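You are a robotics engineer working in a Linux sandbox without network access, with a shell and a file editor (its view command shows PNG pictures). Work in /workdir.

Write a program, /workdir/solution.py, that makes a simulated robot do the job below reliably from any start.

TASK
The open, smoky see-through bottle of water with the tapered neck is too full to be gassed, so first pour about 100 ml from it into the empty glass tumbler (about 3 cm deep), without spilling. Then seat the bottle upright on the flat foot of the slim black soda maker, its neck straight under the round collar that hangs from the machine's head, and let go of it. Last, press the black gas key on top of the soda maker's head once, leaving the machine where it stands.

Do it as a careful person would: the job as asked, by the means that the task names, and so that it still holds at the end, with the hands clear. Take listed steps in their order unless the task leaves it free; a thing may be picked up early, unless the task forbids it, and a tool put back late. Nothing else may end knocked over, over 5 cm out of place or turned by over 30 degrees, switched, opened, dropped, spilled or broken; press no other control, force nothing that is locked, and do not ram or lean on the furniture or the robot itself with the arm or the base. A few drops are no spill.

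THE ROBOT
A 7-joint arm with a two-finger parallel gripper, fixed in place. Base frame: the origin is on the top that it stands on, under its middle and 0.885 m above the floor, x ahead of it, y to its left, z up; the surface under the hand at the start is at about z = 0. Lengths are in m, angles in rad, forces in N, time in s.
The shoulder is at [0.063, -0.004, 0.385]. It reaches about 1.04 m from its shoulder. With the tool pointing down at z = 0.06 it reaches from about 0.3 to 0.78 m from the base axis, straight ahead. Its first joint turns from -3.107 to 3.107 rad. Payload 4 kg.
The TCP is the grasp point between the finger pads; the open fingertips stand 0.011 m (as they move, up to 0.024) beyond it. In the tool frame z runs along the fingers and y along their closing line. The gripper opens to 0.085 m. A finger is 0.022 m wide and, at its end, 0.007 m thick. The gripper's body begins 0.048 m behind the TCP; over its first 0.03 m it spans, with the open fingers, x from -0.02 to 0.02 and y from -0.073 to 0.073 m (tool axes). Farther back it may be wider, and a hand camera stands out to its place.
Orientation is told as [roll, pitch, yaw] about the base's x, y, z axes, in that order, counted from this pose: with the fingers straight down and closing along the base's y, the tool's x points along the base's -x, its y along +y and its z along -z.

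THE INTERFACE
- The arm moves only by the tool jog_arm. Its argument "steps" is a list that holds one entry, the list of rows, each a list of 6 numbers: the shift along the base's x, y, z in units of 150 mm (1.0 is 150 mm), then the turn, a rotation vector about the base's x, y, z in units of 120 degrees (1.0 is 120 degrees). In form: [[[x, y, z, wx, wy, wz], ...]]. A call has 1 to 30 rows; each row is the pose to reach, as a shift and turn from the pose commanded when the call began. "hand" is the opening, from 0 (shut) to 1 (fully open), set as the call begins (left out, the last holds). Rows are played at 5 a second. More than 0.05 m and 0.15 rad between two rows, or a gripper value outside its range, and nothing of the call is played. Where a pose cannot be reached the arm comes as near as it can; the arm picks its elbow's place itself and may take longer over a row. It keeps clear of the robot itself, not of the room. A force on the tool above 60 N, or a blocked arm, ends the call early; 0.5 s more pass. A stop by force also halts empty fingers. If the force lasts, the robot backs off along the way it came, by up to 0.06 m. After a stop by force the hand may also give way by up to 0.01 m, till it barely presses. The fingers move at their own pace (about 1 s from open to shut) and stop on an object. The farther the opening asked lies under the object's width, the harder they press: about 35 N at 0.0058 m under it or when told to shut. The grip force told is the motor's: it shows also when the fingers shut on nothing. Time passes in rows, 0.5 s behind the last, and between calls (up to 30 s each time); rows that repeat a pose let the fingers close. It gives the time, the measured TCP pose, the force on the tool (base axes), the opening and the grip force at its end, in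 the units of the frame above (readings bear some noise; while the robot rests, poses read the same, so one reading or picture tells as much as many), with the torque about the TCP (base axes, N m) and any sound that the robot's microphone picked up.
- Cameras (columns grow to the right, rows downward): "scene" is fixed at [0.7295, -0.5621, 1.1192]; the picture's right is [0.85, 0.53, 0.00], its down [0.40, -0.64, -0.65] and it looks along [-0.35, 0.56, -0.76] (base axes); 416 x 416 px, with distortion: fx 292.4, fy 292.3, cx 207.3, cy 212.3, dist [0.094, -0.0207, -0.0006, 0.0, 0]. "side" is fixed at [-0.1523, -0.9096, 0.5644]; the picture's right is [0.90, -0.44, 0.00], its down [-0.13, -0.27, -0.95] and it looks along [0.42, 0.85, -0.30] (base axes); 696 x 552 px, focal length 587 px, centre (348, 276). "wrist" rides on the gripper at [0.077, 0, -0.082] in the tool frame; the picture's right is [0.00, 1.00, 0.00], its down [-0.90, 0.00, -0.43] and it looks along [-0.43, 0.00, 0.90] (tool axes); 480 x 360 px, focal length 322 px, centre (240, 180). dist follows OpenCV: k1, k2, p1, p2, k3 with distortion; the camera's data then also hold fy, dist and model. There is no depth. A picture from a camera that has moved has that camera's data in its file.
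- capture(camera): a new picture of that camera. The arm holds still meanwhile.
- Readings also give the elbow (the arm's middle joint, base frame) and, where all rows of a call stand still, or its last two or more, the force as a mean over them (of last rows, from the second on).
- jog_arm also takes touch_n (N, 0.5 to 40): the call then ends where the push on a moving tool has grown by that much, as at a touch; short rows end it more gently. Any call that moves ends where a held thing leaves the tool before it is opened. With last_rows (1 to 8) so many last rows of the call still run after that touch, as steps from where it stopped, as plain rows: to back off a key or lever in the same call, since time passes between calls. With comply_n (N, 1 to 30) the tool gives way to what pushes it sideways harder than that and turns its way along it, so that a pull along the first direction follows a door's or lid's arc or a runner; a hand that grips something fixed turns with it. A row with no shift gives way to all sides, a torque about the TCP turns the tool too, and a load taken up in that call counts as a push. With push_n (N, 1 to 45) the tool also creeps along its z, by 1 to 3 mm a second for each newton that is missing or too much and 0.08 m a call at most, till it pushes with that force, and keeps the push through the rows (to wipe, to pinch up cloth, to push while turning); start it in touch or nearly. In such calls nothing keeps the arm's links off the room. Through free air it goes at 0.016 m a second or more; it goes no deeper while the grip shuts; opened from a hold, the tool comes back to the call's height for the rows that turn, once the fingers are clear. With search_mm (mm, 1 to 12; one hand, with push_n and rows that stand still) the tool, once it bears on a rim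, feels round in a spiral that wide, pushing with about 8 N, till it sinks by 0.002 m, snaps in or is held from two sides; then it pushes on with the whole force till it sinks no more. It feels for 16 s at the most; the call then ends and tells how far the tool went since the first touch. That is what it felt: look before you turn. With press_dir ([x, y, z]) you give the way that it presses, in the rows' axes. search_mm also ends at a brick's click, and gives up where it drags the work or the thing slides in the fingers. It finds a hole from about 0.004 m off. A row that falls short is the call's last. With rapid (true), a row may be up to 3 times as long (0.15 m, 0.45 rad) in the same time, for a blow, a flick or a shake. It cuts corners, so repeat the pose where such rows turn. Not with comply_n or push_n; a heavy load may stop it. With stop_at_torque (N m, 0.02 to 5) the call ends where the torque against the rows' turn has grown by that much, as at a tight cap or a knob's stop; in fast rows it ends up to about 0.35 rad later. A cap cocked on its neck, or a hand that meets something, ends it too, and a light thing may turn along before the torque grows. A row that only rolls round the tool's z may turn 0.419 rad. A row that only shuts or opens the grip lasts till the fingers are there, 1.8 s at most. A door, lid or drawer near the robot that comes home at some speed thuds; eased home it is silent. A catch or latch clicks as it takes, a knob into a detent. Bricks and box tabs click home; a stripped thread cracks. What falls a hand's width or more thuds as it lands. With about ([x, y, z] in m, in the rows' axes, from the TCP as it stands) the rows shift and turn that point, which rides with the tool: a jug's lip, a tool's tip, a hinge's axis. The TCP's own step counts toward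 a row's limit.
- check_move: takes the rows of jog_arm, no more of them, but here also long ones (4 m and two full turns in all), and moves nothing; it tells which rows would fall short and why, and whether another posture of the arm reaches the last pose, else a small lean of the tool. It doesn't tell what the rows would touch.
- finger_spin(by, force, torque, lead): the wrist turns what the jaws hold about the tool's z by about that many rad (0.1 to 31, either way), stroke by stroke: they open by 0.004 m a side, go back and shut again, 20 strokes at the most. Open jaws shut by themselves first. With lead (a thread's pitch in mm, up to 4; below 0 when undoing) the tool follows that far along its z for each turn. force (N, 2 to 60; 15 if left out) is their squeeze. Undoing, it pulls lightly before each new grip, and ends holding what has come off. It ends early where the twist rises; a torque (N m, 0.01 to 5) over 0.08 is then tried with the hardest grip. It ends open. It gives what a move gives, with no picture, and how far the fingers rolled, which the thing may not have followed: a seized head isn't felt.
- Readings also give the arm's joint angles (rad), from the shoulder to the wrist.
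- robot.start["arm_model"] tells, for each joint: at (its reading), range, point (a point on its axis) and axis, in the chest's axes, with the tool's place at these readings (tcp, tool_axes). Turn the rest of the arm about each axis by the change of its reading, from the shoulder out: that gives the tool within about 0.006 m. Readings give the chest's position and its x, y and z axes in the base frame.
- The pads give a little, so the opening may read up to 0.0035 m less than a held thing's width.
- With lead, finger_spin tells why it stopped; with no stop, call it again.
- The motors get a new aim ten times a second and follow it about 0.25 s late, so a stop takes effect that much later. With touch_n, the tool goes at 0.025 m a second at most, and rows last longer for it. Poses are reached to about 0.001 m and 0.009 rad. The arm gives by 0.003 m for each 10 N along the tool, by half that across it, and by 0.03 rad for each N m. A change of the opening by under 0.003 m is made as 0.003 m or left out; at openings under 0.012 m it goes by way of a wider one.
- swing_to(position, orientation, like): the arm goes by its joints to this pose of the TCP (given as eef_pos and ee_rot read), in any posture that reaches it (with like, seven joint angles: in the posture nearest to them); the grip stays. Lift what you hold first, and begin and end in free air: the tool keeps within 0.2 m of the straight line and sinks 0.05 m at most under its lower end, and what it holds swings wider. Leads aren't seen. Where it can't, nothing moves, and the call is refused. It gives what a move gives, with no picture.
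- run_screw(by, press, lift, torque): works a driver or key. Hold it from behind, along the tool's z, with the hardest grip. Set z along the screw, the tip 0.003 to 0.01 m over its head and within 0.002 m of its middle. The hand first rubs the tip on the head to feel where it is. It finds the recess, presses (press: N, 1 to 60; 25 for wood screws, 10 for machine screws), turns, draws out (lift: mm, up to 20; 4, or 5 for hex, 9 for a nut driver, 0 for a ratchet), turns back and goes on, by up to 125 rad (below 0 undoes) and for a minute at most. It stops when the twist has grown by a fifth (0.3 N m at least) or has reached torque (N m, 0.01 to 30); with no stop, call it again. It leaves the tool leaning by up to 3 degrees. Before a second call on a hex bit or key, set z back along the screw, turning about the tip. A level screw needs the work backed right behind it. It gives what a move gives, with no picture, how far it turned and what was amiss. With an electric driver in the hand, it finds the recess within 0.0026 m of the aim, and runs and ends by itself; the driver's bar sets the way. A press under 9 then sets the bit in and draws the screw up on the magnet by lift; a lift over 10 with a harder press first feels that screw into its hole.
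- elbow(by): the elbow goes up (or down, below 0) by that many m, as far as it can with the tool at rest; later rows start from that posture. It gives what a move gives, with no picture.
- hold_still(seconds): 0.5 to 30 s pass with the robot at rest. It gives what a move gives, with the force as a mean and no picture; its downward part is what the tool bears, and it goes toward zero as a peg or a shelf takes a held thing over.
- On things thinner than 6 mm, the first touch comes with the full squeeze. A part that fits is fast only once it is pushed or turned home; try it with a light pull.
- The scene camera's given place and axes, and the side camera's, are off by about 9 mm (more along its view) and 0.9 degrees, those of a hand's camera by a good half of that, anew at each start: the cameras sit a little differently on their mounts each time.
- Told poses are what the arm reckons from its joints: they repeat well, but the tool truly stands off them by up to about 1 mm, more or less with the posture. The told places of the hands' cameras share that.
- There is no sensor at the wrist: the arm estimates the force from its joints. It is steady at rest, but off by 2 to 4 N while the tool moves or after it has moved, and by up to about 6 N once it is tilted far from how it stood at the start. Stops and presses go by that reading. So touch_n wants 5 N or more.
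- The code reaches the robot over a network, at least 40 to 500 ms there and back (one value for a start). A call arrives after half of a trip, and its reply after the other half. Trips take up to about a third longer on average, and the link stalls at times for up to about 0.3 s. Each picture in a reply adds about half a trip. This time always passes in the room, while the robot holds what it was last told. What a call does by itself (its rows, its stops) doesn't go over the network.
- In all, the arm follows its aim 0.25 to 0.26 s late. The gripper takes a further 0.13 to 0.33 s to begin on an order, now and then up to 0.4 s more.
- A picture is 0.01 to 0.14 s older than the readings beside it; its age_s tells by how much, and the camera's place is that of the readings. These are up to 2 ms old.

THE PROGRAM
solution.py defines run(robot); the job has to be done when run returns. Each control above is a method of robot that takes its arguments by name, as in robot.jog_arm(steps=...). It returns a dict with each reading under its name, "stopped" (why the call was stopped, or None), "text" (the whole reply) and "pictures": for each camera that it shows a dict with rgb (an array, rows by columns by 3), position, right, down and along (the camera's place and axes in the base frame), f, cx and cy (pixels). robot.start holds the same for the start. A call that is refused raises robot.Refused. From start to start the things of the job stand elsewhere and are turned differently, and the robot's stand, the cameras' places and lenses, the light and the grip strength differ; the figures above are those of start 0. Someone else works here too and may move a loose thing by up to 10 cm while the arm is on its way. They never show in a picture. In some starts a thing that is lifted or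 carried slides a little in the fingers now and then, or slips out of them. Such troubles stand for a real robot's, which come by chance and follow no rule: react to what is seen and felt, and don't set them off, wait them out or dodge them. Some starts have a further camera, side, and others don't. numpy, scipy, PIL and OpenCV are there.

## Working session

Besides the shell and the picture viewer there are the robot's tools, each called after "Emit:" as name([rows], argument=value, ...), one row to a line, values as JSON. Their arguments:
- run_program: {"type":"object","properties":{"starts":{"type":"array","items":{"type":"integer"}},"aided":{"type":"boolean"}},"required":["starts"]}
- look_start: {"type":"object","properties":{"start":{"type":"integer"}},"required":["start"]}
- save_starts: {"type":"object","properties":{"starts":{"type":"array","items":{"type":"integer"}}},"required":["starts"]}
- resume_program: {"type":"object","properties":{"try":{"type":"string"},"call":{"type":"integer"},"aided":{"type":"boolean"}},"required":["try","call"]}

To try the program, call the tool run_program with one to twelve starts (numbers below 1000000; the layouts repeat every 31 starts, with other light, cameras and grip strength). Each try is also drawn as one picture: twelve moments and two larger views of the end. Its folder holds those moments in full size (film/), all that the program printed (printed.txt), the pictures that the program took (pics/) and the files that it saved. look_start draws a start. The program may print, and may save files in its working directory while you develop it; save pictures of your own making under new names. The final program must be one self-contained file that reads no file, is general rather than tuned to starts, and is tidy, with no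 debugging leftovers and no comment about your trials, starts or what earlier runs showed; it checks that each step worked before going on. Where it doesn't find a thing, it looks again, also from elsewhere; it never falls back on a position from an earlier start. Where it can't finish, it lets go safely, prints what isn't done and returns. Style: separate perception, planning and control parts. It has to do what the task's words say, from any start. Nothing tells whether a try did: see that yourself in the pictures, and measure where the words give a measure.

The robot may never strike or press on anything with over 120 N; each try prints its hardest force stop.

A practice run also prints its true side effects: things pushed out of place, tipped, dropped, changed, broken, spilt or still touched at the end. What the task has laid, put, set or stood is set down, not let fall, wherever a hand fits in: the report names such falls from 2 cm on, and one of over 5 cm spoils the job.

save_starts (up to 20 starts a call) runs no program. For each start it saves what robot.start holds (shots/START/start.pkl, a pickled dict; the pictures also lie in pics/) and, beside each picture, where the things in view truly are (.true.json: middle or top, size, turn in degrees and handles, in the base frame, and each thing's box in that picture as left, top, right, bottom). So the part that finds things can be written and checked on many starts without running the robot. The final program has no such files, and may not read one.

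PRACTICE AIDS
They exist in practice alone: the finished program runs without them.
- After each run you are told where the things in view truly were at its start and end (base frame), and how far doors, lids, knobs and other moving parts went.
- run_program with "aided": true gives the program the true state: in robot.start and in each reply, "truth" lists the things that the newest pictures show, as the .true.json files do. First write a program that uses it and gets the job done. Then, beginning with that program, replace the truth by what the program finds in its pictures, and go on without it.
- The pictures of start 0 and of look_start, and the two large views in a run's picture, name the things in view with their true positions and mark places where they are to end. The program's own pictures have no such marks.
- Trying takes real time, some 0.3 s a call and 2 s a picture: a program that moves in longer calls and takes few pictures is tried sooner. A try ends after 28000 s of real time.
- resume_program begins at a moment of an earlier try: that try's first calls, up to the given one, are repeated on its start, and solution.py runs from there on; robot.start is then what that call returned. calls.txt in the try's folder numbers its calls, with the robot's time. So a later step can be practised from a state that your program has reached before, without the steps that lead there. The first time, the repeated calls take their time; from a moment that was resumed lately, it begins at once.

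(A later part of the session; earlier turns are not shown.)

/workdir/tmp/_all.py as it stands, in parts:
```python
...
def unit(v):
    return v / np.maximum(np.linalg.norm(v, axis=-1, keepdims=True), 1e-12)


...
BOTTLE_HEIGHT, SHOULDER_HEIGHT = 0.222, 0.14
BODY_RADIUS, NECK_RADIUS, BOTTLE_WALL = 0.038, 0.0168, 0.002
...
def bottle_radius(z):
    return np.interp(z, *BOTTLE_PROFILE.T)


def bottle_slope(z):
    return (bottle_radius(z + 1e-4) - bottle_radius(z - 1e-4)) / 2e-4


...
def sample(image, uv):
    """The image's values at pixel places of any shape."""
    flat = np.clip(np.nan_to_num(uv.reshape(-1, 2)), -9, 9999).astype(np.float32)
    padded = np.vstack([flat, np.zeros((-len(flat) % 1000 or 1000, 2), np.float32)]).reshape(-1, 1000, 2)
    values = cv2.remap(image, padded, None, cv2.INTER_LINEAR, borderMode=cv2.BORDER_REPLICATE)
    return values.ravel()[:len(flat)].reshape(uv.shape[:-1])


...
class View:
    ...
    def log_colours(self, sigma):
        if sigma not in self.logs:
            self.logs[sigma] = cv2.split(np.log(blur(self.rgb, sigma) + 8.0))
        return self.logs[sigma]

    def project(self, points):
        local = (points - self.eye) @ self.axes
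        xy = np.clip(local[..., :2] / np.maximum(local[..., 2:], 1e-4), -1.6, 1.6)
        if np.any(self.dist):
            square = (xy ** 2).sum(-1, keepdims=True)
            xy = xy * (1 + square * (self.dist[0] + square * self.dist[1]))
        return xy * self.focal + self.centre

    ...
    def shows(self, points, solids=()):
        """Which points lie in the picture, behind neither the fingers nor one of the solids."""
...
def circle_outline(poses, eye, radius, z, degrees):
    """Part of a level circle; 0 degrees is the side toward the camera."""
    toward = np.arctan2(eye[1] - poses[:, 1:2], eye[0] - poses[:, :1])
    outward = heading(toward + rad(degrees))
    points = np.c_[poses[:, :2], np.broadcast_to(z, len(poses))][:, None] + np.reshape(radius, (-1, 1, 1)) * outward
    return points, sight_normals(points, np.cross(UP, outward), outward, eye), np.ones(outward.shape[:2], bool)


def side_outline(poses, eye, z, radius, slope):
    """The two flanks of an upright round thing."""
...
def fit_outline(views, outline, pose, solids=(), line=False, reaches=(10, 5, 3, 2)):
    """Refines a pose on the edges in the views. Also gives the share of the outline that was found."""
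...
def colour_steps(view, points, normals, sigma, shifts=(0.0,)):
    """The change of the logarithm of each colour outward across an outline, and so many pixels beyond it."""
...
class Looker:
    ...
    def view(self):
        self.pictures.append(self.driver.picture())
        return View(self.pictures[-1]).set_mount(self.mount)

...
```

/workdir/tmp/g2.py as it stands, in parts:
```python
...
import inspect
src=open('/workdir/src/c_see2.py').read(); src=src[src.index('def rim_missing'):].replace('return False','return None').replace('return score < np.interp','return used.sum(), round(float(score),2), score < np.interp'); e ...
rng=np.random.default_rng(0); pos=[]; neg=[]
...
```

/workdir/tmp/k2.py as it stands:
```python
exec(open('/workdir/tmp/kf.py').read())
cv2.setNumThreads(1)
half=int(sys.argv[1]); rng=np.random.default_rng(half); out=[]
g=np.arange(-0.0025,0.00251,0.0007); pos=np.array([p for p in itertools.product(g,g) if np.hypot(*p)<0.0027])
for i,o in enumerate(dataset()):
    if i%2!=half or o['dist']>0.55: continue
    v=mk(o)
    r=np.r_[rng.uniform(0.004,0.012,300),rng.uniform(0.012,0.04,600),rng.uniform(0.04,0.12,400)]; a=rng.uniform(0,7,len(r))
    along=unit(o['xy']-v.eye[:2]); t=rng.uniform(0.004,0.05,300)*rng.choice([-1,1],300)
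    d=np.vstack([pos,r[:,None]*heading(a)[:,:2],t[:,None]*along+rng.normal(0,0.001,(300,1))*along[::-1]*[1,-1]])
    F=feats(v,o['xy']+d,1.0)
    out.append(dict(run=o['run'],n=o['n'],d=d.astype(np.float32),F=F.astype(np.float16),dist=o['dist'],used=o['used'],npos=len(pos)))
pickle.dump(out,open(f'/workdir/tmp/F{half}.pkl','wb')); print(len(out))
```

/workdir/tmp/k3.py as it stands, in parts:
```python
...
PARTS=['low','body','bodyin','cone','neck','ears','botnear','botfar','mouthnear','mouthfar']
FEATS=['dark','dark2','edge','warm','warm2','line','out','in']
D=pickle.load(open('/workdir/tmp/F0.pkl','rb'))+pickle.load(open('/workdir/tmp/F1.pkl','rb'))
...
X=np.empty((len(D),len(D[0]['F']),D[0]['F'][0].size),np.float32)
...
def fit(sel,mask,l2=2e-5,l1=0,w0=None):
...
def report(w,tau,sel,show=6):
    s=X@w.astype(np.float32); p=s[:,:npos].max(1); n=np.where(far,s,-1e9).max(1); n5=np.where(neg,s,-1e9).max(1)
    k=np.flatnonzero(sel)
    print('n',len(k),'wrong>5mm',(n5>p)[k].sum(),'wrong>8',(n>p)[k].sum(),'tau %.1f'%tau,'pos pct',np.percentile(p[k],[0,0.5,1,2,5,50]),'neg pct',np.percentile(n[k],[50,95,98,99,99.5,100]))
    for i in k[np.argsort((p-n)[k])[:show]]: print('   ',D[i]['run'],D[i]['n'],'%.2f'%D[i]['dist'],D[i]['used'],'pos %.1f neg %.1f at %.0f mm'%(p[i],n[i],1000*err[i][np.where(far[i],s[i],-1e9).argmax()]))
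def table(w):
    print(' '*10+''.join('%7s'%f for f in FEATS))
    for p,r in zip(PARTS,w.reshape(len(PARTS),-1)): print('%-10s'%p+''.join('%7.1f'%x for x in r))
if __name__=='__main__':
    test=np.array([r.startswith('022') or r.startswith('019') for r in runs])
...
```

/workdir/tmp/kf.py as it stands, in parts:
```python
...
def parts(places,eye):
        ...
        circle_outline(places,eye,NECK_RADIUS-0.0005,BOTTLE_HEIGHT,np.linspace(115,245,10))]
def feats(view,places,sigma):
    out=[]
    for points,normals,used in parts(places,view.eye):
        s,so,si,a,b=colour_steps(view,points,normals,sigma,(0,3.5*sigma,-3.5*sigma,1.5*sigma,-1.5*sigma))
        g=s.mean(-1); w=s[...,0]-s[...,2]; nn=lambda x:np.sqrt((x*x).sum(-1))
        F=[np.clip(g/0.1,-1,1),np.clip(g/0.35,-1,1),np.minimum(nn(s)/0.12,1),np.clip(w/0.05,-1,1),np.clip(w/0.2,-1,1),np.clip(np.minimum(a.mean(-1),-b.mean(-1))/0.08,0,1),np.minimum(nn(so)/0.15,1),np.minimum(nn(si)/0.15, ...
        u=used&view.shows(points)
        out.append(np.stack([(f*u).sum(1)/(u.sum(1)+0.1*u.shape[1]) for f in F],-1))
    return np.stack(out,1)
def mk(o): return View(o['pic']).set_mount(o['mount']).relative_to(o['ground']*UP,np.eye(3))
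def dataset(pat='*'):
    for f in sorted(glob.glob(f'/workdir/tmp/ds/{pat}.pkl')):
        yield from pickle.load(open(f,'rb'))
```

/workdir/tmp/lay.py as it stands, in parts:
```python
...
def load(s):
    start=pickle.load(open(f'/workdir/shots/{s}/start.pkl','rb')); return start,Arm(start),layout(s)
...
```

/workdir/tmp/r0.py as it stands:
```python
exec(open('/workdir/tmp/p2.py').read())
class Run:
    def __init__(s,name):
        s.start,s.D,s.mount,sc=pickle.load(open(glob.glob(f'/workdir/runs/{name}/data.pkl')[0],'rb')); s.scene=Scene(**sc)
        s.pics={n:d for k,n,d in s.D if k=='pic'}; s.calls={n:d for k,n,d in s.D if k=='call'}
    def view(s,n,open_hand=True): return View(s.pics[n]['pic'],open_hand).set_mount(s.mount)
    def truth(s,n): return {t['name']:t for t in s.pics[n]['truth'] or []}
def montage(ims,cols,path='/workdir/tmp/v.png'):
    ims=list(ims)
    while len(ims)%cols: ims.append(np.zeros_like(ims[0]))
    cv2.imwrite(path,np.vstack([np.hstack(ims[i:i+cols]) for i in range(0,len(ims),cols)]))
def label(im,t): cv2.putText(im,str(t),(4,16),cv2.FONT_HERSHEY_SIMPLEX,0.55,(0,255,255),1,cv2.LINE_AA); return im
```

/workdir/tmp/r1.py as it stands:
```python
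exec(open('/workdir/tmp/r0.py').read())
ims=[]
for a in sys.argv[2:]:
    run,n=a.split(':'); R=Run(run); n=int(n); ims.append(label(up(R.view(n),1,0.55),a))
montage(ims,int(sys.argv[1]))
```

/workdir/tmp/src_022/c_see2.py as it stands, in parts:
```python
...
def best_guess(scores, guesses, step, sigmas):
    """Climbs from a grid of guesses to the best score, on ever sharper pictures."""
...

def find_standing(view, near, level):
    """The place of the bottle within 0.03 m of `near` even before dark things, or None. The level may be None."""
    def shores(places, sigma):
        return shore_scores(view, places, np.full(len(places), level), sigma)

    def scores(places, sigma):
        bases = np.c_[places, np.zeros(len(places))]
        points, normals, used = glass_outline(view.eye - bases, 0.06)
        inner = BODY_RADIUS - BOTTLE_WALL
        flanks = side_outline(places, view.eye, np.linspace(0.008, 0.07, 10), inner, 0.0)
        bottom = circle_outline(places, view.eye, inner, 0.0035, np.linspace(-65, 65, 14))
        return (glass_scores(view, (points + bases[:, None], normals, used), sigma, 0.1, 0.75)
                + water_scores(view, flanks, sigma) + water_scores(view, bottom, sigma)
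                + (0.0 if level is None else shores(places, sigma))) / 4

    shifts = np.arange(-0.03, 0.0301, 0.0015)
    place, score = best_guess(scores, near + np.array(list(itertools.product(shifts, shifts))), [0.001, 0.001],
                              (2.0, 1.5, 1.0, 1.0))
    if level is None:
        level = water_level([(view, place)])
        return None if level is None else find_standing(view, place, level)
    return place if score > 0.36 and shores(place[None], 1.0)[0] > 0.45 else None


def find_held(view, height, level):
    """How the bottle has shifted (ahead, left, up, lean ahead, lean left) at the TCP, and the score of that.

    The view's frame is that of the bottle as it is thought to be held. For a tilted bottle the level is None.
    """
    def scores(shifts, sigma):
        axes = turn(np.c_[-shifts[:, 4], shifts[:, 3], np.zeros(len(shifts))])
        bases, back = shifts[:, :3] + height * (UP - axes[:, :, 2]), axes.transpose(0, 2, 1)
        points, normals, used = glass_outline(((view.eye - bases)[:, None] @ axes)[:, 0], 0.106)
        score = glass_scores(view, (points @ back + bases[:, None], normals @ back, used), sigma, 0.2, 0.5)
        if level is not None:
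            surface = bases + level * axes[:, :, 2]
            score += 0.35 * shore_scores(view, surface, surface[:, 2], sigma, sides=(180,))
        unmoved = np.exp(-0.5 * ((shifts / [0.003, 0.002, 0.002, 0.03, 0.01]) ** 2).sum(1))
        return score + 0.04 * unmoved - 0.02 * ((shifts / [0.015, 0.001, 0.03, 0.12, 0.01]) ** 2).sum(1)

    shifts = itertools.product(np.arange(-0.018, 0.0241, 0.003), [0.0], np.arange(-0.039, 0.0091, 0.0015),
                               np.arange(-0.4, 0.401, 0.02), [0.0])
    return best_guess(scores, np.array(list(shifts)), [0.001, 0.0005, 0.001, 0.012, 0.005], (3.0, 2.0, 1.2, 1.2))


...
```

```bash
cd /workdir && cat > tmp/k4.py <<'E'
exec(open('/workdir/tmp/k3.py').read().split("if __name__")[0])
import glob
sh={}
for f in sorted(glob.glob('/workdir/tmp/ds/*.pkl')):
    for o in pickle.load(open(f,'rb')): sh[o['run'],o['n']]=o['shown']
shown=np.array([sh[o['run'],o['n']] for o in D]); print(np.histogram(shown,10)[0])
ok=shown>0.55
pickle.dump(shown,open('/workdir/tmp/shown.pkl','wb'))
m=np.ones(X.shape[2],bool)
w,tau,l=fit(ok,m,l2=5e-5); print(l); table(w); report(w,tau,ok,12)
for l1 in (3e-4,1e-3,3e-3):
    w1,t1,l=fit(ok,m,l2=2e-5,l1=l1,w0=(w,tau)); m1=np.abs(w1)>0.7
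    w1,t1,l=fit(ok,m1,l2=5e-5,w0=(w1,t1)); print(l1,m1.sum(),l); table(w1); report(w1,t1,ok,5)
E
time python tmp/k4.py
```

```text
[  9   0   0   0   2 229 418  17  12 344]
0.08090762528494175
             dark  dark2   edge   warm  warm2   line    out     in
low           0.0   -3.0    3.1    0.8   -1.9   -0.7   -4.7    4.3
body          0.5   -1.5    3.8   -2.5    0.5   -1.4   -5.9    4.6
bodyin        1.6    2.1    3.9    1.6    1.8    0.7    5.4    3.6
cone         -0.9   -0.2    4.1    0.1   -0.1   -2.7   -1.1    1.4
neck         -1.1   -0.8   -0.6   -0.8    0.1   -0.3   -4.4   -0.7
ears         -0.6    1.3    5.0   -0.6    2.5   -1.6   -1.1    0.1
botnear      -2.7    4.4   15.6   -0.8   -1.0   -2.0    3.0   -1.2
botfar        0.4   -0.1   -0.6    0.6    0.7    0.6   -2.1   -1.3
mouthnear    -1.2   -2.5    4.8   -1.2   -2.0    2.7   -3.1   -0.8
mouthfar     -0.8    2.1    4.5    0.5    0.2    0.9   -0.5   -4.0
n 1002 wrong>5mm 1 wrong>8 0 tau 40.7 pos pct [31.22 39.95 40.3  40.9  41.6  45.89] neg pct [33.08 36.69 37.46 38.02 38.3  42.45]
    016_start43 105 0.19 True pos 40.2 neg 39.0 at 42 mm
    015_start35 24 0.52 False pos 44.0 neg 42.5 at 11 mm
    017_start48 25 0.27 True pos 31.2 neg 29.4 at 29 mm
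    018_start50 29 0.45 False pos 42.7 neg 40.5 at 8 mm
    018_start62 223 0.19 True pos 40.5 neg 38.0 at 9 mm
    018_start62 238 0.19 True pos 40.6 neg 37.5 at 9 mm
    016_start36 143 0.20 True pos 40.9 neg 37.6 at 44 mm
    017_start50 29 0.45 False pos 42.3 neg 38.6 at 8 mm
    016_start38 3 0.55 None pos 39.6 neg 35.8 at 8 mm
    022_start53 83 0.42 False pos 39.9 neg 35.9 at 8 mm
    016_start35 180 0.20 True pos 39.5 neg 35.4 at 10 mm
    017_start49 182 0.20 True pos 42.2 neg 38.0 at 11 mm
0.0003 43 0.08401039016089071
             dark  dark2   edge   warm  warm2   line    out     in
low           0.0   -3.3    2.9    0.0   -1.1    0.0   -4.7    4.3
body          0.0    0.0    4.0   -2.0    0.0    0.0   -6.0    4.6
bodyin        1.9    1.6    4.0    1.6    1.8    0.0    5.5    3.7
cone         -0.8    0.0    4.2    0.0    0.0   -3.4    0.0    0.0
neck         -1.7    0.0    0.0    0.0    0.0    0.0   -5.5    0.0
ears          0.0    0.0    5.4    0.0    1.6    0.0   -1.5    0.0
botnear      -2.3    4.4   16.1    0.0   -1.9   -1.8    3.3   -1.7
botfar        0.0    0.0    0.0    0.0    0.0    0.0   -2.7   -1.7
mouthnear    -1.7   -2.3    4.0   -1.1   -2.4    2.4   -3.5    0.0
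mouthfar      0.0    1.2    4.5    0.0    0.0    0.0    0.0   -4.2
n 1002 wrong>5mm 1 wrong>8 0 tau 41.1 pos pct [30.17 40.17 40.6  41.09 41.91 45.98] neg pct [33.37 37.14 37.97 38.63 38.75 42.7 ]
    017_start48 25 0.27 True pos 30.2 neg 29.2 at 27 mm
    015_start35 24 0.52 False pos 44.0 neg 42.7 at 12 mm
    016_start43 105 0.19 True pos 40.2 neg 38.7 at 42 mm
    018_start50 29 0.45 False pos 42.6 neg 40.5 at 8 mm
    016_start36 143 0.20 True pos 40.6 neg 37.9 at 44 mm
0.001 27 0.0971591397760003
             dark  dark2   edge   warm  warm2   line    out     in
low           0.0   -2.8    0.0    0.0    0.0    0.0   -4.1    4.8
body          0.0    0.0    4.0   -1.9    0.0    0.0   -6.8    5.0
bodyin        1.7    1.4    4.3    0.0    2.9    0.0    6.6    0.0
cone          0.0    0.0    4.6    0.0    0.0    0.0    0.0    0.0
neck         -1.5    0.0    0.0    0.0    0.0    0.0   -6.6    0.0
ears          0.0    0.0    5.8    0.0    1.6    0.0    0.0    0.0
botnear      -3.0    4.8   18.1   -1.0    0.0    0.0    0.0    0.0
botfar        0.0    0.0    0.0    0.0    0.0    0.0   -4.0    0.0
mouthnear    -2.6    0.0    2.9    0.0   -3.1    0.0    0.0    0.0
mouthfar      0.0    0.0    4.7    0.0    0.0    0.0    0.0   -4.6
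n 1002 wrong>5mm 7 wrong>8 1 tau 39.8 pos pct [26.86 38.82 39.14 39.61 40.36 44.46] neg pct [31.96 35.82 36.78 37.04 37.96 42.29]
    017_start48 25 0.27 True pos 26.9 neg 28.7 at 73 mm
    015_start35 24 0.52 False pos 43.7 neg 42.3 at 11 mm
    018_start50 29 0.45 False pos 40.7 neg 39.0 at 8 mm
    016_start43 105 0.19 True pos 39.2 neg 37.0 at 42 mm
    012_start10 16 0.39 True pos 39.6 neg 37.0 at 101 mm
0.003 17 0.12182024934985426
             dark  dark2   edge   warm  warm2   line    out     in
low           0.0   -3.4    0.0    0.0    0.0    0.0    0.0    5.2
body          0.0    0.0    0.0    0.0    0.0    0.0   -8.7    6.9
bodyin        2.7    0.0    0.0    0.0    2.1    0.0    8.5    0.0
cone          0.0    0.0    4.3    0.0    0.0    0.0    0.0    0.0
neck          0.0    0.0    0.0    0.0    0.0    0.0   -5.6    0.0
ears          0.0    0.0    7.2    0.0    0.0    0.0    0.0    0.0
botnear       0.0    2.2   19.6   -1.2    0.0    0.0    0.0    0.0
botfar        0.0    0.0    0.0    0.0    0.0    0.0   -3.8    0.0
mouthnear    -2.1    0.0    0.0    0.0    0.0    0.0    0.0    0.0
mouthfar      0.0    0.0    6.2    0.0    0.0    0.0    0.0   -4.3
n 1002 wrong>5mm 14 wrong>8 1 tau 39.8 pos pct [25.18 37.4  38.54 39.1  40.03 44.08] neg pct [32.16 35.96 36.68 37.23 37.5  41.4 ]
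    017_start48 25 0.27 True pos 25.2 neg 28.4 at 27 mm
    016_start43 105 0.19 True pos 37.4 neg 37.3 at 42 mm
    018_start50 29 0.45 False pos 41.8 neg 41.4 at 8 mm
    012_start10 16 0.39 True pos 39.1 neg 38.4 at 101 mm
    015_start35 24 0.52 False pos 42.2 neg 41.1 at 8 mm
real	1m25.896s
user	2m26.852s
sys	0m13.065s
```

```bash
cd /workdir && python tmp/r1.py 3 017_start48:25 016_start43:105 018_start62:223 016_start36:143 015_start35:24 018_start50:29 012_start10:16 016_start35:180 022_start52:51
```

```text
(no output)
```

View /workdir/tmp/v.png

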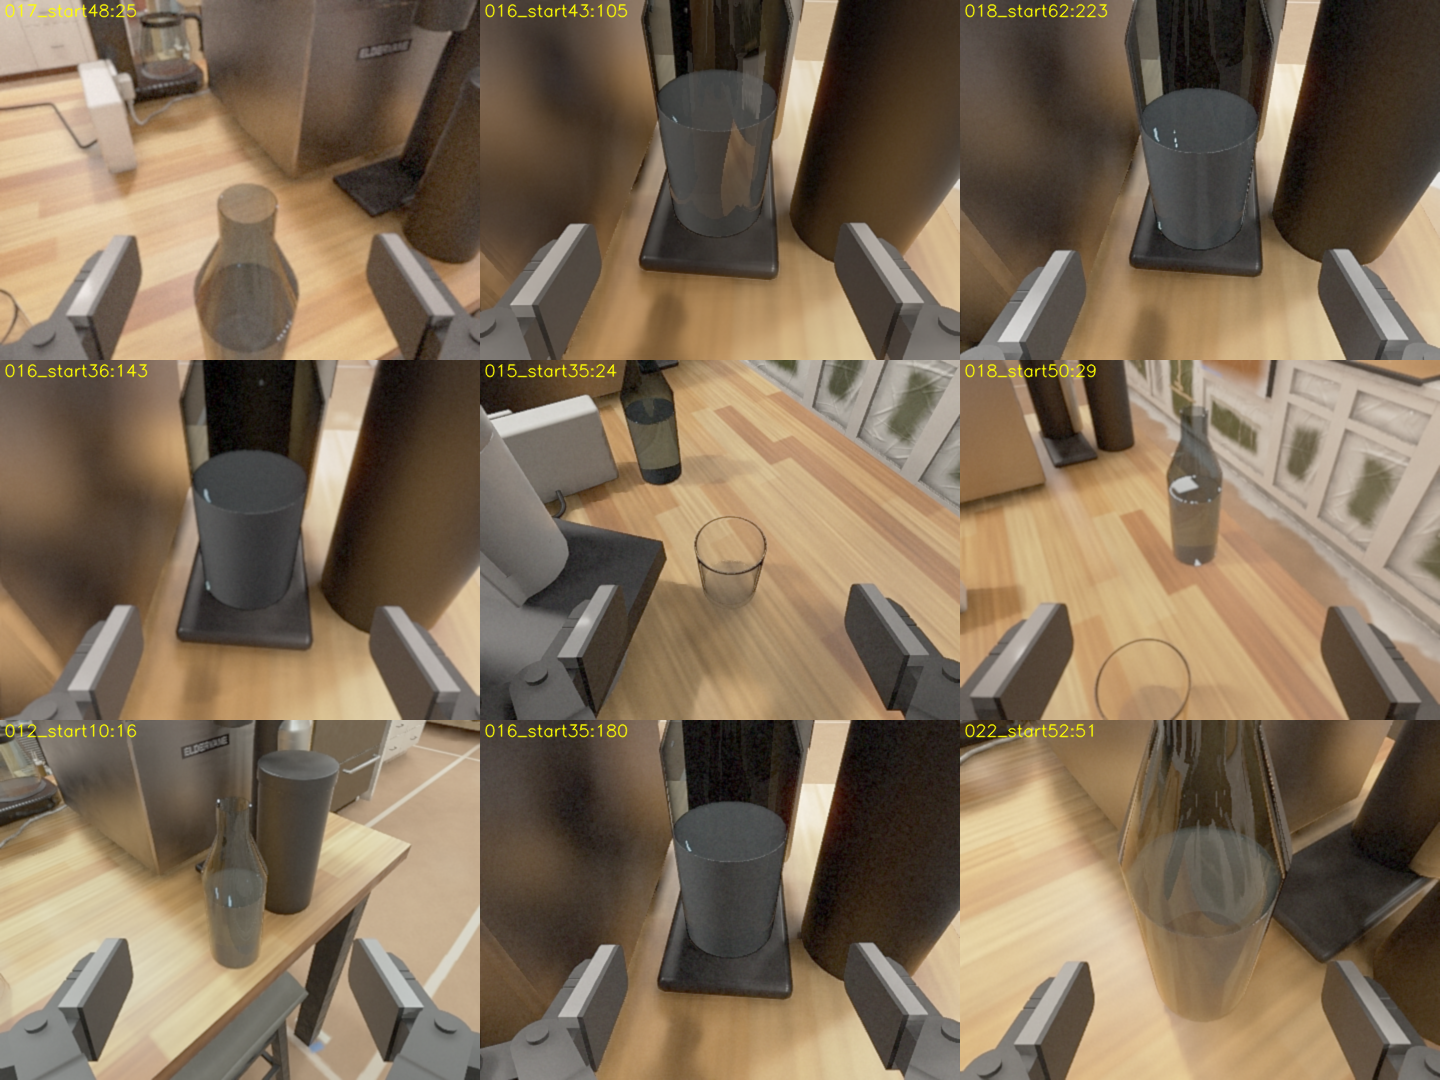

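```bash
cd /workdir && python - <<'E'
s=open('tmp/kf.py').read()
s=s.replace("FEATS=['dark','dark2','edge','warm','warm2','line','out','in']","FEATS=['dark','faint','edge','warm','along','line','out','in','one']")
a=s.index("def feats"); b=s.index("def mk")
s=s[:a]+'''def feats(view,places,sigma):
    out=[]; L=view.log_colours(sigma); nn=lambda x:np.sqrt((x*x).sum(-1))
    for points,normals,used in parts(places,view.eye):
        s,so,si,a,b=colour_steps(view,points,normals,sigma,(0,3.5*sigma,-3.5*sigma,1.5*sigma,-1.5*sigma))
        uv=view.project(points); t=unit(view.project(points+1e-4*normals)-uv)[...,::-1]*[1,-1]*1.5*sigma
        st=np.stack([sample(c,uv+t)-sample(c,uv-t) for c in L],-1)
        g=s.mean(-1); w=s[...,0]-s[...,2]
        F=[np.clip(g/0.2,-1,1),np.minimum(nn(s)/0.08,1),np.minimum(nn(s)/0.25,1),np.clip(w/0.1,-1,1),np.minimum(nn(st)/0.1,1),np.clip(np.minimum(a.mean(-1),-b.mean(-1))/0.08,0,1),np.minimum(nn(so)/0.15,1),np.minimum(nn(si)/0.15,1),np.ones_like(g)]
        u=used&view.shows(points)
        out.append(np.stack([(f*u).sum(1)/(u.sum(1)+0.1*u.shape[1]) for f in F],-1))
    return np.stack(out,1)
'''+s[b:]
open('tmp/kf.py','w').write(s)
s=open('tmp/k3.py').read()
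s=s.replace("FEATS=['dark','dark2','edge','warm','warm2','line','out','in']","FEATS=['dark','faint','edge','warm','along','line','out','in','one']")
open('tmp/k3.py','w').write(s)
E
(OMP_NUM_THREADS=1 python tmp/k2.py 0 & OMP_NUM_THREADS=1 python tmp/k2.py 1; wait); time python tmp/k4.py
```

```text
518
513
[  9   0   0   0   2 229 418  17  12 344]
0.04577213580014604
             dark  faint   edge   warm  along   line    out     in    one
low          -1.8    1.4    1.7   -0.7    0.1    0.4   -3.9    2.5   -0.0
body         -0.6    1.4    1.9   -2.1   -0.1   -1.1   -4.9    2.9    0.4
bodyin        2.1    1.4    3.9    2.6   -0.7    0.7    4.2    2.4    0.4
cone         -1.5    1.5    4.4   -0.4   -2.7   -1.0   -0.6    1.5   -0.8
neck         -1.6   -0.3    0.2   -0.6    0.0   -0.0   -1.1   -0.2   -0.8
ears          0.4    1.6    4.3    1.0   -1.1   -0.9   -1.4   -0.3    0.4
botnear      -0.1    2.9   12.9   -1.2   -5.4   -1.1    1.4    0.9   -3.6
botfar       -0.2    0.3   -1.0    0.1   -0.6    0.3   -1.7   -1.6    2.2
mouthnear    -2.9    1.3    5.3   -2.3   -2.5    1.5   -1.1   -1.4   -0.8
mouthfar      0.0    0.8    3.7    0.2   -0.7    0.4   -1.3   -2.1   -1.1
n 1002 wrong>5mm 0 wrong>8 0 tau 30.6 pos pct [29.29 30.51 30.99 31.5  32.43 36.07] neg pct [22.3  25.51 26.35 27.25 27.65 30.17]
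    015_start35 24 0.52 False pos 31.3 neg 30.2 at 9 mm
    016_start43 105 0.19 True pos 29.9 neg 27.1 at 42 mm
    018_start50 29 0.45 False pos 33.4 neg 30.1 at 8 mm
    016_start36 143 0.20 True pos 30.2 neg 26.0 at 44 mm
    018_start62 238 0.19 True pos 31.0 neg 26.3 at 39 mm
    017_start50 29 0.45 False pos 32.8 neg 27.7 at 8 mm
    010_start0 125 0.19 True pos 34.4 neg 28.2 at 95 mm
    009_start9 225 0.20 False pos 31.8 neg 25.7 at 83 mm
    016_start38 3 0.55 None pos 31.7 neg 25.3 at 8 mm
    013_start18 116 0.18 True pos 33.8 neg 27.3 at 96 mm
    019_start64 259 0.19 True pos 32.8 neg 26.2 at 95 mm
    013_start19 16 0.38 True pos 29.9 neg 23.2 at 8 mm
0.0003 35 0.05029342569769644
             dark  faint   edge   warm  along   line    out     in    one
low          -2.0    0.0    2.6   -0.7    0.0    0.0   -4.1    3.0    0.0
body          0.0    0.0    0.0   -2.0    0.0    0.0   -4.6    3.5    0.0
bodyin        2.1    0.0    4.7    2.5    0.0    0.0    5.1    0.0    0.0
cone         -1.2    0.0    5.4    0.0   -2.5    0.0    0.0    0.0    0.0
neck         -1.4    0.0    0.0    0.0    0.0    0.0    0.0    0.0    0.0
ears          0.0    0.0    5.0    0.9    0.0    0.0   -1.9    0.0    0.0
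botnear       0.0    0.0   15.0   -1.2   -5.2    0.0    0.0    0.0   -2.5
botfar        0.0    0.0    0.0    0.0    0.0    0.0   -2.0   -1.6    2.4
mouthnear    -2.8    0.0    5.1   -2.5   -2.9    0.0    0.0   -1.8    0.0
mouthfar      0.0    0.0    4.1    0.0    0.0    0.0   -1.2   -2.4   -2.1
n 1002 wrong>5mm 1 wrong>8 0 tau 24.8 pos pct [23.44 24.94 25.17 25.56 26.59 30.2 ] neg pct [16.75 19.86 20.52 21.06 21.92 24.98]
    015_start35 24 0.52 False pos 25.3 neg 25.0 at 9 mm
    018_start50 29 0.45 False pos 26.8 neg 24.3 at 8 mm
    016_start43 105 0.19 True pos 24.2 neg 20.6 at 42 mm
    016_start36 143 0.20 True pos 23.6 neg 19.6 at 44 mm
    018_start62 238 0.19 True pos 24.9 neg 20.3 at 39 mm
0.001 20 0.06217458124231686
             dark  faint   edge   warm  along   line    out     in    one
low          -1.9    0.0    0.0    0.0    0.0    0.0   -3.2    4.1    0.0
body          0.0    0.0    0.0   -2.0    0.0    0.0   -6.9    0.0    0.0
bodyin        1.4    0.0    5.4    2.1    0.0    0.0    6.8    0.0    0.0
cone          0.0    0.0    4.4    0.0    0.0    0.0    0.0    0.0    0.0
neck          0.0    0.0    0.0    0.0    0.0    0.0    0.0    0.0    0.0
ears          0.0    0.0    4.4    1.5    0.0    0.0    0.0    0.0    0.0
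botnear       0.0    0.0   16.1    0.0   -6.7    0.0    0.0    0.0    0.0
botfar        0.0    0.0    0.0    0.0    0.0    0.0    0.0    0.0    0.0
mouthnear    -2.9    0.0    5.0   -2.4   -4.9    0.0    0.0    0.0    0.0
mouthfar      0.0    0.0    4.3    0.0    0.0    0.0    0.0    0.0   -4.6
n 1002 wrong>5mm 0 wrong>8 0 tau 24.6 pos pct [22.14 24.05 24.42 24.97 25.99 29.6 ] neg pct [16.51 19.99 20.94 21.19 21.67 26.74]
    015_start35 24 0.52 False pos 27.4 neg 26.7 at 9 mm
    018_start50 29 0.45 False pos 28.5 neg 24.8 at 8 mm
    017_start50 29 0.45 False pos 27.8 neg 23.1 at 8 mm
    016_start43 105 0.19 True pos 24.4 neg 19.6 at 42 mm
    012_start12 81 0.21 True pos 25.6 neg 20.6 at 43 mm
0.003 11 0.0884998820387871
             dark  faint   edge   warm  along   line    out     in    one
low           0.0    0.0    0.0    0.0    0.0    0.0    0.0    0.0    0.0
body          0.0    0.0    0.0    0.0    0.0    0.0   -5.4    0.0    0.0
bodyin        0.8    0.0    8.5    0.0    0.0    0.0    0.0    0.0    0.0
cone          0.0    0.0    5.8    0.0    0.0    0.0    0.0    0.0    0.0
neck          0.0    0.0    0.0    0.0    0.0    0.0    0.0    0.0   -2.6
ears          0.0    0.0    5.3    0.0    0.0    0.0    0.0    0.0    0.0
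botnear       0.0    0.0   18.4    0.0   -6.3    0.0    0.0    0.0    0.0
botfar        0.0    0.0    0.0    0.0    0.0    0.0    0.0    0.0    0.0
mouthnear    -2.4    0.0    0.0    0.0    0.0    0.0    0.0    0.0    0.0
mouthfar      0.0    0.0    6.7    0.0    0.0    0.0    0.0    0.0   -5.1
n 1002 wrong>5mm 5 wrong>8 1 tau 24.0 pos pct [18.23 22.57 22.88 23.73 24.89 28.68] neg pct [16.12 19.7  21.15 21.95 22.52 28.09]
    015_start35 24 0.52 False pos 28.0 neg 28.1 at 8 mm
    022_start53 179 0.38 True pos 23.2 neg 20.8 at 9 mm
    018_start50 29 0.45 False pos 29.8 neg 26.6 at 8 mm
    016_start38 3 0.55 None pos 23.0 neg 19.6 at 8 mm
    018_start62 238 0.19 True pos 25.3 neg 21.8 at 94 mm
real	1m25.095s
user	2m24.655s
sys	0m13.633s
```

```bash
cd /workdir && cat > tmp/k5.py <<'E'
exec(open('/workdir/tmp/k3.py').read().split("if __name__")[0])
shown=pickle.load(open('/workdir/tmp/shown.pkl','rb')); dist=np.array([o['dist'] for o in D]); ok=(shown>0.55)&(dist<0.44)
def M(ps,fs): return np.array([[p in ps.split() and f in fs.split() for f in FEATS] for p in PARTS]).ravel()
for ps,fs in [('low body bodyin cone ears botnear mouthnear mouthfar','dark edge warm along out in'),
              ('low body bodyin cone ears botnear mouthnear mouthfar','dark edge along out'),
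              ('low body bodyin cone ears botnear mouthnear mouthfar','edge along out'),
              ('body bodyin cone ears botnear mouthnear mouthfar','dark edge along out'),
              ('body bodyin cone ears botnear mouthnear mouthfar','dark edge warm along out'),
              ('low bodyin cone ears botnear mouthnear mouthfar','dark edge along out')]:
    w,tau,l=fit(ok,M(ps,fs),l2=1e-4); print('==',ps,'|',fs,'%.3f'%l); table(w); report(w,tau,ok,3)
E
time python tmp/k5.py | grep -v "0.0    0.0    0.0    0.0    0.0    0.0    0.0    0.0    0.0"
```

```text
== low body bodyin cone ears botnear mouthnear mouthfar | dark edge warm along out in 0.068
             dark  faint   edge   warm  along   line    out     in    one
low          -1.7    0.0    1.7   -0.8   -0.3    0.0   -3.4    2.4    0.0
body         -0.2    0.0    2.0   -1.2   -0.1    0.0   -4.8    2.7    0.0
bodyin        2.3    0.0    3.8    2.6   -0.5    0.0    3.2    2.3    0.0
cone         -1.2    0.0    4.8   -0.1   -1.4    0.0   -0.6    1.4    0.0
ears          0.3    0.0    4.6    1.0   -0.4    0.0   -0.9    0.2    0.0
botnear       0.7    0.0   12.9   -0.8   -4.4    0.0    0.9    0.4    0.0
mouthnear    -2.5    0.0    3.7   -2.4   -2.5    0.0   -2.5   -1.9    0.0
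mouthfar      0.5    0.0    4.0    0.5   -0.6    0.0   -1.0   -2.6    0.0
n 998 wrong>5mm 1 wrong>8 0 tau 26.0 pos pct [23.39 25.69 25.86 26.45 27.38 31.14] neg pct [18.45 21.5  22.17 22.46 22.84 23.32]
    016_start43 105 0.19 True pos 24.6 neg 22.3 at 42 mm
    016_start36 143 0.20 True pos 24.6 neg 20.6 at 44 mm
    018_start62 238 0.19 True pos 26.1 neg 21.5 at 39 mm
== low body bodyin cone ears botnear mouthnear mouthfar | dark edge along out 0.083
             dark  faint   edge   warm  along   line    out     in    one
low          -1.7    0.0    2.9    0.0   -0.0    0.0   -3.2    0.0    0.0
body         -0.4    0.0    1.7    0.0    0.2    0.0   -5.2    0.0    0.0
bodyin        2.7    0.0    5.2    0.0   -1.3    0.0    4.5    0.0    0.0
cone         -1.6    0.0    6.4    0.0   -1.3    0.0   -0.4    0.0    0.0
ears          0.3    0.0    4.6    0.0   -0.5    0.0   -0.4    0.0    0.0
botnear       0.5    0.0   14.4    0.0   -4.8    0.0    0.3    0.0    0.0
mouthnear    -2.6    0.0    4.0    0.0   -3.7    0.0   -3.5    0.0    0.0
mouthfar     -0.3    0.0    3.8    0.0   -0.9    0.0   -1.7    0.0    0.0
n 998 wrong>5mm 4 wrong>8 0 tau 22.4 pos pct [20.03 21.53 21.61 22.39 23.36 27.2 ] neg pct [14.97 18.03 19.17 19.65 19.92 20.7 ]
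    018_start62 238 0.19 True pos 22.4 neg 19.2 at 94 mm
    016_start43 105 0.19 True pos 21.2 neg 17.6 at 42 mm
    012_start10 16 0.39 True pos 22.4 neg 18.7 at 101 mm
== low body bodyin cone ears botnear mouthnear mouthfar | edge along out 0.092
             dark  faint   edge   warm  along   line    out     in    one
low           0.0    0.0    2.4    0.0    0.0    0.0   -3.2    0.0    0.0
body          0.0    0.0    1.3    0.0   -0.2    0.0   -6.1    0.0    0.0
bodyin        0.0    0.0    6.0    0.0   -1.6    0.0    4.6    0.0    0.0
cone          0.0    0.0    5.9    0.0   -1.9    0.0    0.4    0.0    0.0
ears          0.0    0.0    4.4    0.0   -1.6    0.0   -0.0    0.0    0.0
botnear       0.0    0.0   15.5    0.0   -4.9    0.0    0.6    0.0    0.0
mouthnear     0.0    0.0    4.6    0.0   -3.9    0.0   -4.1    0.0    0.0
mouthfar      0.0    0.0    4.7    0.0   -1.2    0.0   -1.8    0.0    0.0
n 998 wrong>5mm 5 wrong>8 0 tau 21.2 pos pct [18.37 20.25 20.71 21.15 21.86 25.93] neg pct [13.79 16.97 17.76 18.59 19.22 19.76]
    010_start0 125 0.19 True pos 22.1 neg 19.2 at 95 mm
    013_start13 148 0.16 True pos 22.9 neg 19.8 at 103 mm
    012_start11 114 0.19 True pos 22.7 neg 19.5 at 96 mm
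== body bodyin cone ears botnear mouthnear mouthfar | dark edge along out 0.088
             dark  faint   edge   warm  along   line    out     in    one
body         -1.3    0.0    1.6    0.0    0.0    0.0   -6.2    0.0    0.0
bodyin        2.7    0.0    6.2    0.0   -1.8    0.0    4.2    0.0    0.0
cone         -1.5    0.0    6.6    0.0   -1.3    0.0   -0.6    0.0    0.0
ears          0.4    0.0    4.3    0.0   -0.5    0.0    0.1    0.0    0.0
botnear       0.1    0.0   15.3    0.0   -5.5    0.0    0.7    0.0    0.0
mouthnear    -2.6    0.0    3.9    0.0   -3.6    0.0   -3.5    0.0    0.0
mouthfar     -0.2    0.0    3.7    0.0   -1.1    0.0   -1.6    0.0    0.0
n 998 wrong>5mm 5 wrong>8 0 tau 22.6 pos pct [20.72 21.77 22.1  22.66 23.52 27.11] neg pct [15.36 18.32 19.56 20.14 20.68 21.39]
    018_start62 238 0.19 True pos 23.1 neg 20.1 at 94 mm
    010_start0 125 0.19 True pos 23.8 neg 20.7 at 95 mm
    013_start13 148 0.16 True pos 24.7 neg 21.3 at 103 mm
== body bodyin cone ears botnear mouthnear mouthfar | dark edge warm along out 0.080
             dark  faint   edge   warm  along   line    out     in    one
body         -1.5    0.0    2.0   -1.3   -0.5    0.0   -6.7    0.0    0.0
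bodyin        2.6    0.0    6.0    2.6   -1.1    0.0    3.2    0.0    0.0
cone         -1.2    0.0    5.8   -0.0   -1.3    0.0   -0.3    0.0    0.0
ears          0.4    0.0    4.3    0.8   -0.7    0.0   -0.7    0.0    0.0
botnear       0.4    0.0   14.6   -0.9   -5.3    0.0    0.7    0.0    0.0
mouthnear    -2.9    0.0    3.2   -2.2   -3.3    0.0   -3.7    0.0    0.0
mouthfar      0.6    0.0    3.6    0.3   -1.2    0.0   -1.5    0.0    0.0
n 998 wrong>5mm 3 wrong>8 0 tau 21.2 pos pct [19.31 20.78 21.19 21.57 22.33 25.98] neg pct [14.02 16.92 17.7  18.31 18.8  19.65]
    013_start18 116 0.18 True pos 23.1 neg 19.6 at 96 mm
    010_start0 125 0.19 True pos 22.9 neg 19.4 at 95 mm
    016_start43 105 0.19 True pos 21.1 neg 17.3 at 42 mm
== low bodyin cone ears botnear mouthnear mouthfar | dark edge along out 0.090
             dark  faint   edge   warm  along   line    out     in    one
low          -1.7    0.0    3.1    0.0    0.3    0.0   -5.0    0.0    0.0
bodyin        3.3    0.0    5.6    0.0   -1.3    0.0    4.4    0.0    0.0
cone         -2.0    0.0    6.6    0.0   -1.1    0.0   -0.3    0.0    0.0
ears          0.3    0.0    4.8    0.0   -0.3    0.0   -2.0    0.0    0.0
botnear       1.0    0.0   14.7    0.0   -5.2    0.0   -0.3    0.0    0.0
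mouthnear    -2.7    0.0    4.1    0.0   -4.1    0.0   -3.5    0.0    0.0
mouthfar     -0.1    0.0    4.2    0.0   -1.0    0.0   -1.9    0.0    0.0
n 998 wrong>5mm 6 wrong>8 0 tau 23.2 pos pct [20.03 22.15 22.55 23.52 24.22 28.12] neg pct [15.96 18.93 19.78 20.33 20.6  20.99]
    012_start10 16 0.39 True pos 22.9 neg 20.4 at 101 mm
    016_start43 105 0.19 True pos 22.1 neg 19.0 at 42 mm
    019_start64 259 0.19 True pos 24.0 neg 20.4 at 95 mm
real	0m44.245s
user	1m13.283s
sys	0m8.346s
```

```bash
cd /workdir && python - <<'E'
exec(open('/workdir/tmp/ed.py').read())
s=open('src/c_see2.py').read()
a=s.index("def find_standing"); b=s.index("def find_held")
s=s[:a]+'''def outline_cues(view, outline, sigma):
    """For each outline, how much of it shows each of the cues that the tables below weigh."""
    points, normals, used = outline
    uv = view.project(points)
    out = sigma * unit(view.project(points + 1e-4 * normals) - uv)
    steps = np.stack([[sample(channel, uv + shift * out + 1.5 * way) - sample(channel, uv + shift * out - 1.5 * way)
                       for channel in view.log_colours(sigma)]
                      for shift, way in ((0.0, out), (0.0, out[..., ::-1] * [1, -1]), (3.5, out), (-3.5, out))])
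    edges = np.linalg.norm(steps, axis=1) / np.reshape([0.25, 0.1, 0.15, 0.15], (4, 1, 1))
    cues = np.clip([*edges, steps[0].mean(0) / 0.2, (steps[0, 0] - steps[0, 2]) / 0.1], -1, 1)
    used = used & view.shows(points)
    return ((cues * used).sum(2) / (used.sum(1) + 0.1 * used.shape[1])).T


def standing_outlines(places, eye):
    """The parts of the standing bottle's outline, in the order of BOTTLE_CUES."""
    def flanks(low, high, inset):
        z = np.linspace(low, high, 8)
        return side_outline(places, eye, z, bottle_radius(z) - inset, bottle_slope(z))

    reach = BODY_RADIUS + np.array([0.0, bottle_slope(0.16) * (eye[2] - SHOULDER_HEIGHT)])
    ends = np.degrees(np.arccos(np.clip(reach / np.linalg.norm(eye[:2] - places.mean(0)), -1, 1)))
    bulge, arc = np.linspace(*ends, 7)[1:-1], np.linspace(-65, 65, 12)
    return [circle_outline(places, eye, BODY_RADIUS - BOTTLE_WALL, 0.0035, arc),
            flanks(0.008, 0.07, BOTTLE_WALL), flanks(0.075, 0.137, BOTTLE_WALL), flanks(0.06, 0.137, 0.0002),
            circle_outline(places, eye, BODY_RADIUS - 0.0002, SHOULDER_HEIGHT, np.r_[bulge, -bulge]),
            flanks(0.142, 0.187, 0.0002),
            circle_outline(places, eye, NECK_RADIUS - 0.001, BOTTLE_HEIGHT, arc),
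            circle_outline(places, eye, NECK_RADIUS - 0.0005, BOTTLE_HEIGHT, 180 + arc)]


# The weights of the cues: an edge on the outline, one that crosses it, one just outside and one just
# inside of it; its inner side being darker, and being bluer.
BOTTLE_CUES = np.array([(12.9, -4.4, 0.9, 0.4, 0.7, -0.8),  # bottom
                        (1.7, -0.3, -3.4, 2.4, -1.7, -0.8),  # inner flanks, low
                        (3.8, -0.5, 3.2, 2.3, 2.3, 2.6),  # inner flanks, high
                        (2.0, -0.1, -4.8, 2.7, -0.2, -1.2),  # outer flanks
                        (4.6, -0.4, -0.9, 0.2, 0.3, 1.0),  # shoulder
                        (4.8, -1.4, -0.6, 1.4, -1.2, -0.1),  # taper
                        (3.7, -2.5, -2.5, -1.9, -2.5, -2.4),  # mouth, near side
                        (4.0, -0.6, -1.0, -2.6, 0.5, 0.5)])  # mouth, far side


def find_standing(view, near):
    """The most likely place of the bottle within 0.03 m of `near`, and its score."""
    def scores(places, sigma):
        return sum(outline_cues(view, outline, sigma) @ weights
                   for outline, weights in zip(standing_outlines(places, view.eye), BOTTLE_CUES))

    shifts = np.arange(-0.03, 0.0301, 0.0015)
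    return best_guess(scores, near + np.array(list(itertools.product(shifts, shifts))), [0.001, 0.001], SIG)
SIG=(1.0,1.0,1.0)

'''+s[b:]
open('src/c_see2.py','w').write(s)
E
cat > tmp/k6.py <<'E'
exec(open('/workdir/tmp/kf.py').read())
cv2.setNumThreads(1)
half=int(sys.argv[1]); step=int(sys.argv[2]); rng=np.random.default_rng(half); out=[]
for i,o in enumerate(dataset()):
    if i%step!=half or o['dist']>0.45 or o['shown']<0.55: continue
    v=mk(o); near=o['xy']+rng.uniform(-0.02,0.02,2); r=dict(run=o['run'],n=o['n'],dist=o['dist'],ground=o['ground'])
    al=unit(o['xy']-v.eye[:2]); B=np.array([al,al[::-1]*[-1,1]])
    for name,SIG in (('a',(1.0,1.0,1.0)),('b',(1.5,1.0,1.0)),('c',(2.0,1.5,1.0,1.0))):
        t=time.process_time(); p,s=find_standing(v,near); r[name]=np.r_[B@(p-o['xy'])*1000,s,time.process_time()-t]
    p,s=fit_outline([v],bottle_outline,p); r['f']=np.r_[B@(p-o['xy'])*1000,s,0]
    out.append(r)
pickle.dump(out,open(f'/workdir/tmp/E{half}.pkl','wb'))
E
cat > tmp/k7.py <<'E'
import pickle,numpy as np
np.set_printoptions(precision=2,suppress=True,linewidth=200)
D=pickle.load(open('/workdir/tmp/E0.pkl','rb'))+pickle.load(open('/workdir/tmp/E1.pkl','rb'))
dist=np.array([o['dist'] for o in D]); g=np.array([o['ground']>0 for o in D])
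for k in [k for k in D[0] if len(k)==1 and k!='n']:
    A=np.array([o[k] for o in D]); e=np.hypot(*A[:,:2].T)
    print(k,len(A),'cpu %.2f'%A[:,3].mean(),'err pct',np.percentile(e,[50,90,99,100]),'score pct',np.percentile(A[:,2],[0,1,5,50]))
    for nm,sel in (('foot',g),('near',~g&(dist<0.185)),('mid',~g&(dist>0.185)&(dist<0.25)),('far',dist>0.25)):
        if k=='f': sel=sel&(A[:,2]>0.7)
        if sel.any(): print('     ',nm,sel.sum(),'mean',A[sel,:2].mean(0),'sd',A[sel,:2].std(0),'min score %.1f'%A[sel,2].min())
    print('   worst',[(D[i]['run'],D[i]['n'],round(e[i],1),round(A[i,2],1)) for i in np.argsort(-e)[:5]])
E
time (OMP_NUM_THREADS=1 python tmp/k6.py 0 5 & OMP_NUM_THREADS=1 python tmp/k6.py 1 5; wait); python tmp/k7.py
```

```text
a 396 cpu 0.33 err pct [1.51 2.73 3.81 4.81] score pct [25.08 26.43 27.82 31.73]
      foot 20 mean [-1.21  0.27] sd [1.38 0.94] min score 26.4
      near 104 mean [-1.3   0.04] sd [0.91 0.75] min score 27.1
      mid 114 mean [-1.24  0.28] sd [1.15 0.81] min score 27.8
      far 158 mean [0.02 0.26] sd [1.4  0.98] min score 25.1
   worst [('022_start103', 17, np.float64(4.8), np.float64(27.8)), ('013_start18', 28, np.float64(4.0), np.float64(32.3)), ('018_start62', 166, np.float64(3.9), np.float64(32.6)), ('011_start1', 135, np.float64(3.8), np.float64(30.9)), ('010_start0', 98, np.float64(3.8), np.float64(29.1))]
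b 396 cpu 0.33 err pct [1.49 2.77 3.85 4.87] score pct [25.07 26.45 27.82 31.73]
      foot 20 mean [-1.12  0.22] sd [1.43 0.98] min score 26.4
      near 104 mean [-1.31  0.04] sd [0.9  0.75] min score 27.1
      mid 114 mean [-1.27  0.28] sd [1.15 0.81] min score 27.9
      far 158 mean [0.01 0.25] sd [1.41 0.97] min score 25.1
   worst [('022_start103', 17, np.float64(4.9), np.float64(27.8)), ('013_start18', 28, np.float64(4.0), np.float64(32.3)), ('018_start62', 166, np.float64(3.9), np.float64(32.6)), ('011_start1', 135, np.float64(3.9), np.float64(30.9)), ('010_start0', 98, np.float64(3.8), np.float64(29.1))]
c 396 cpu 0.35 err pct [1.51 2.74 3.87 4.77] score pct [25.1  26.42 27.81 31.73]
      foot 20 mean [-1.24  0.23] sd [1.35 0.94] min score 26.4
      near 104 mean [-1.34  0.06] sd [0.89 0.76] min score 27.2
      mid 114 mean [-1.26  0.28] sd [1.14 0.81] min score 27.9
      far 158 mean [-0.    0.25] sd [1.4  0.98] min score 25.1
   worst [('022_start103', 17, np.float64(4.8), np.float64(27.8)), ('013_start18', 28, np.float64(4.0), np.float64(32.4)), ('015_start36', 18, np.float64(4.0), np.float64(34.7)), ('018_start62', 166, np.float64(3.9), np.float64(32.6)), ('010_start0', 98, np.float64(3.9), np.float64(29.1))]
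f 396 cpu 0.00 err pct [1.08 2.15 3.41 4.73] score pct [0.35 0.44 0.54 0.87]
      foot 3 mean [-1.8   0.08] sd [0.88 0.3 ] min score 0.8
      near 93 mean [-0.87  0.07] sd [0.69 0.74] min score 0.7
      mid 102 mean [-0.14  0.4 ] sd [0.85 0.81] min score 0.7
      far 131 mean [0.25 0.29] sd [0.82 0.82] min score 0.7
   worst [('011_start1', 175, np.float64(4.7), np.float64(0.4)), ('022_start53', 175, np.float64(4.5), np.float64(0.5)), ('012_start10', 106, np.float64(3.6), np.float64(0.7)), ('014_start42', 134, np.float64(3.5), np.float64(0.5)), ('011_start9', 104, np.float64(3.4), np.float64(0.6))]
real	3m32.357s
user	6m51.815s
sys	0m2.461s
```

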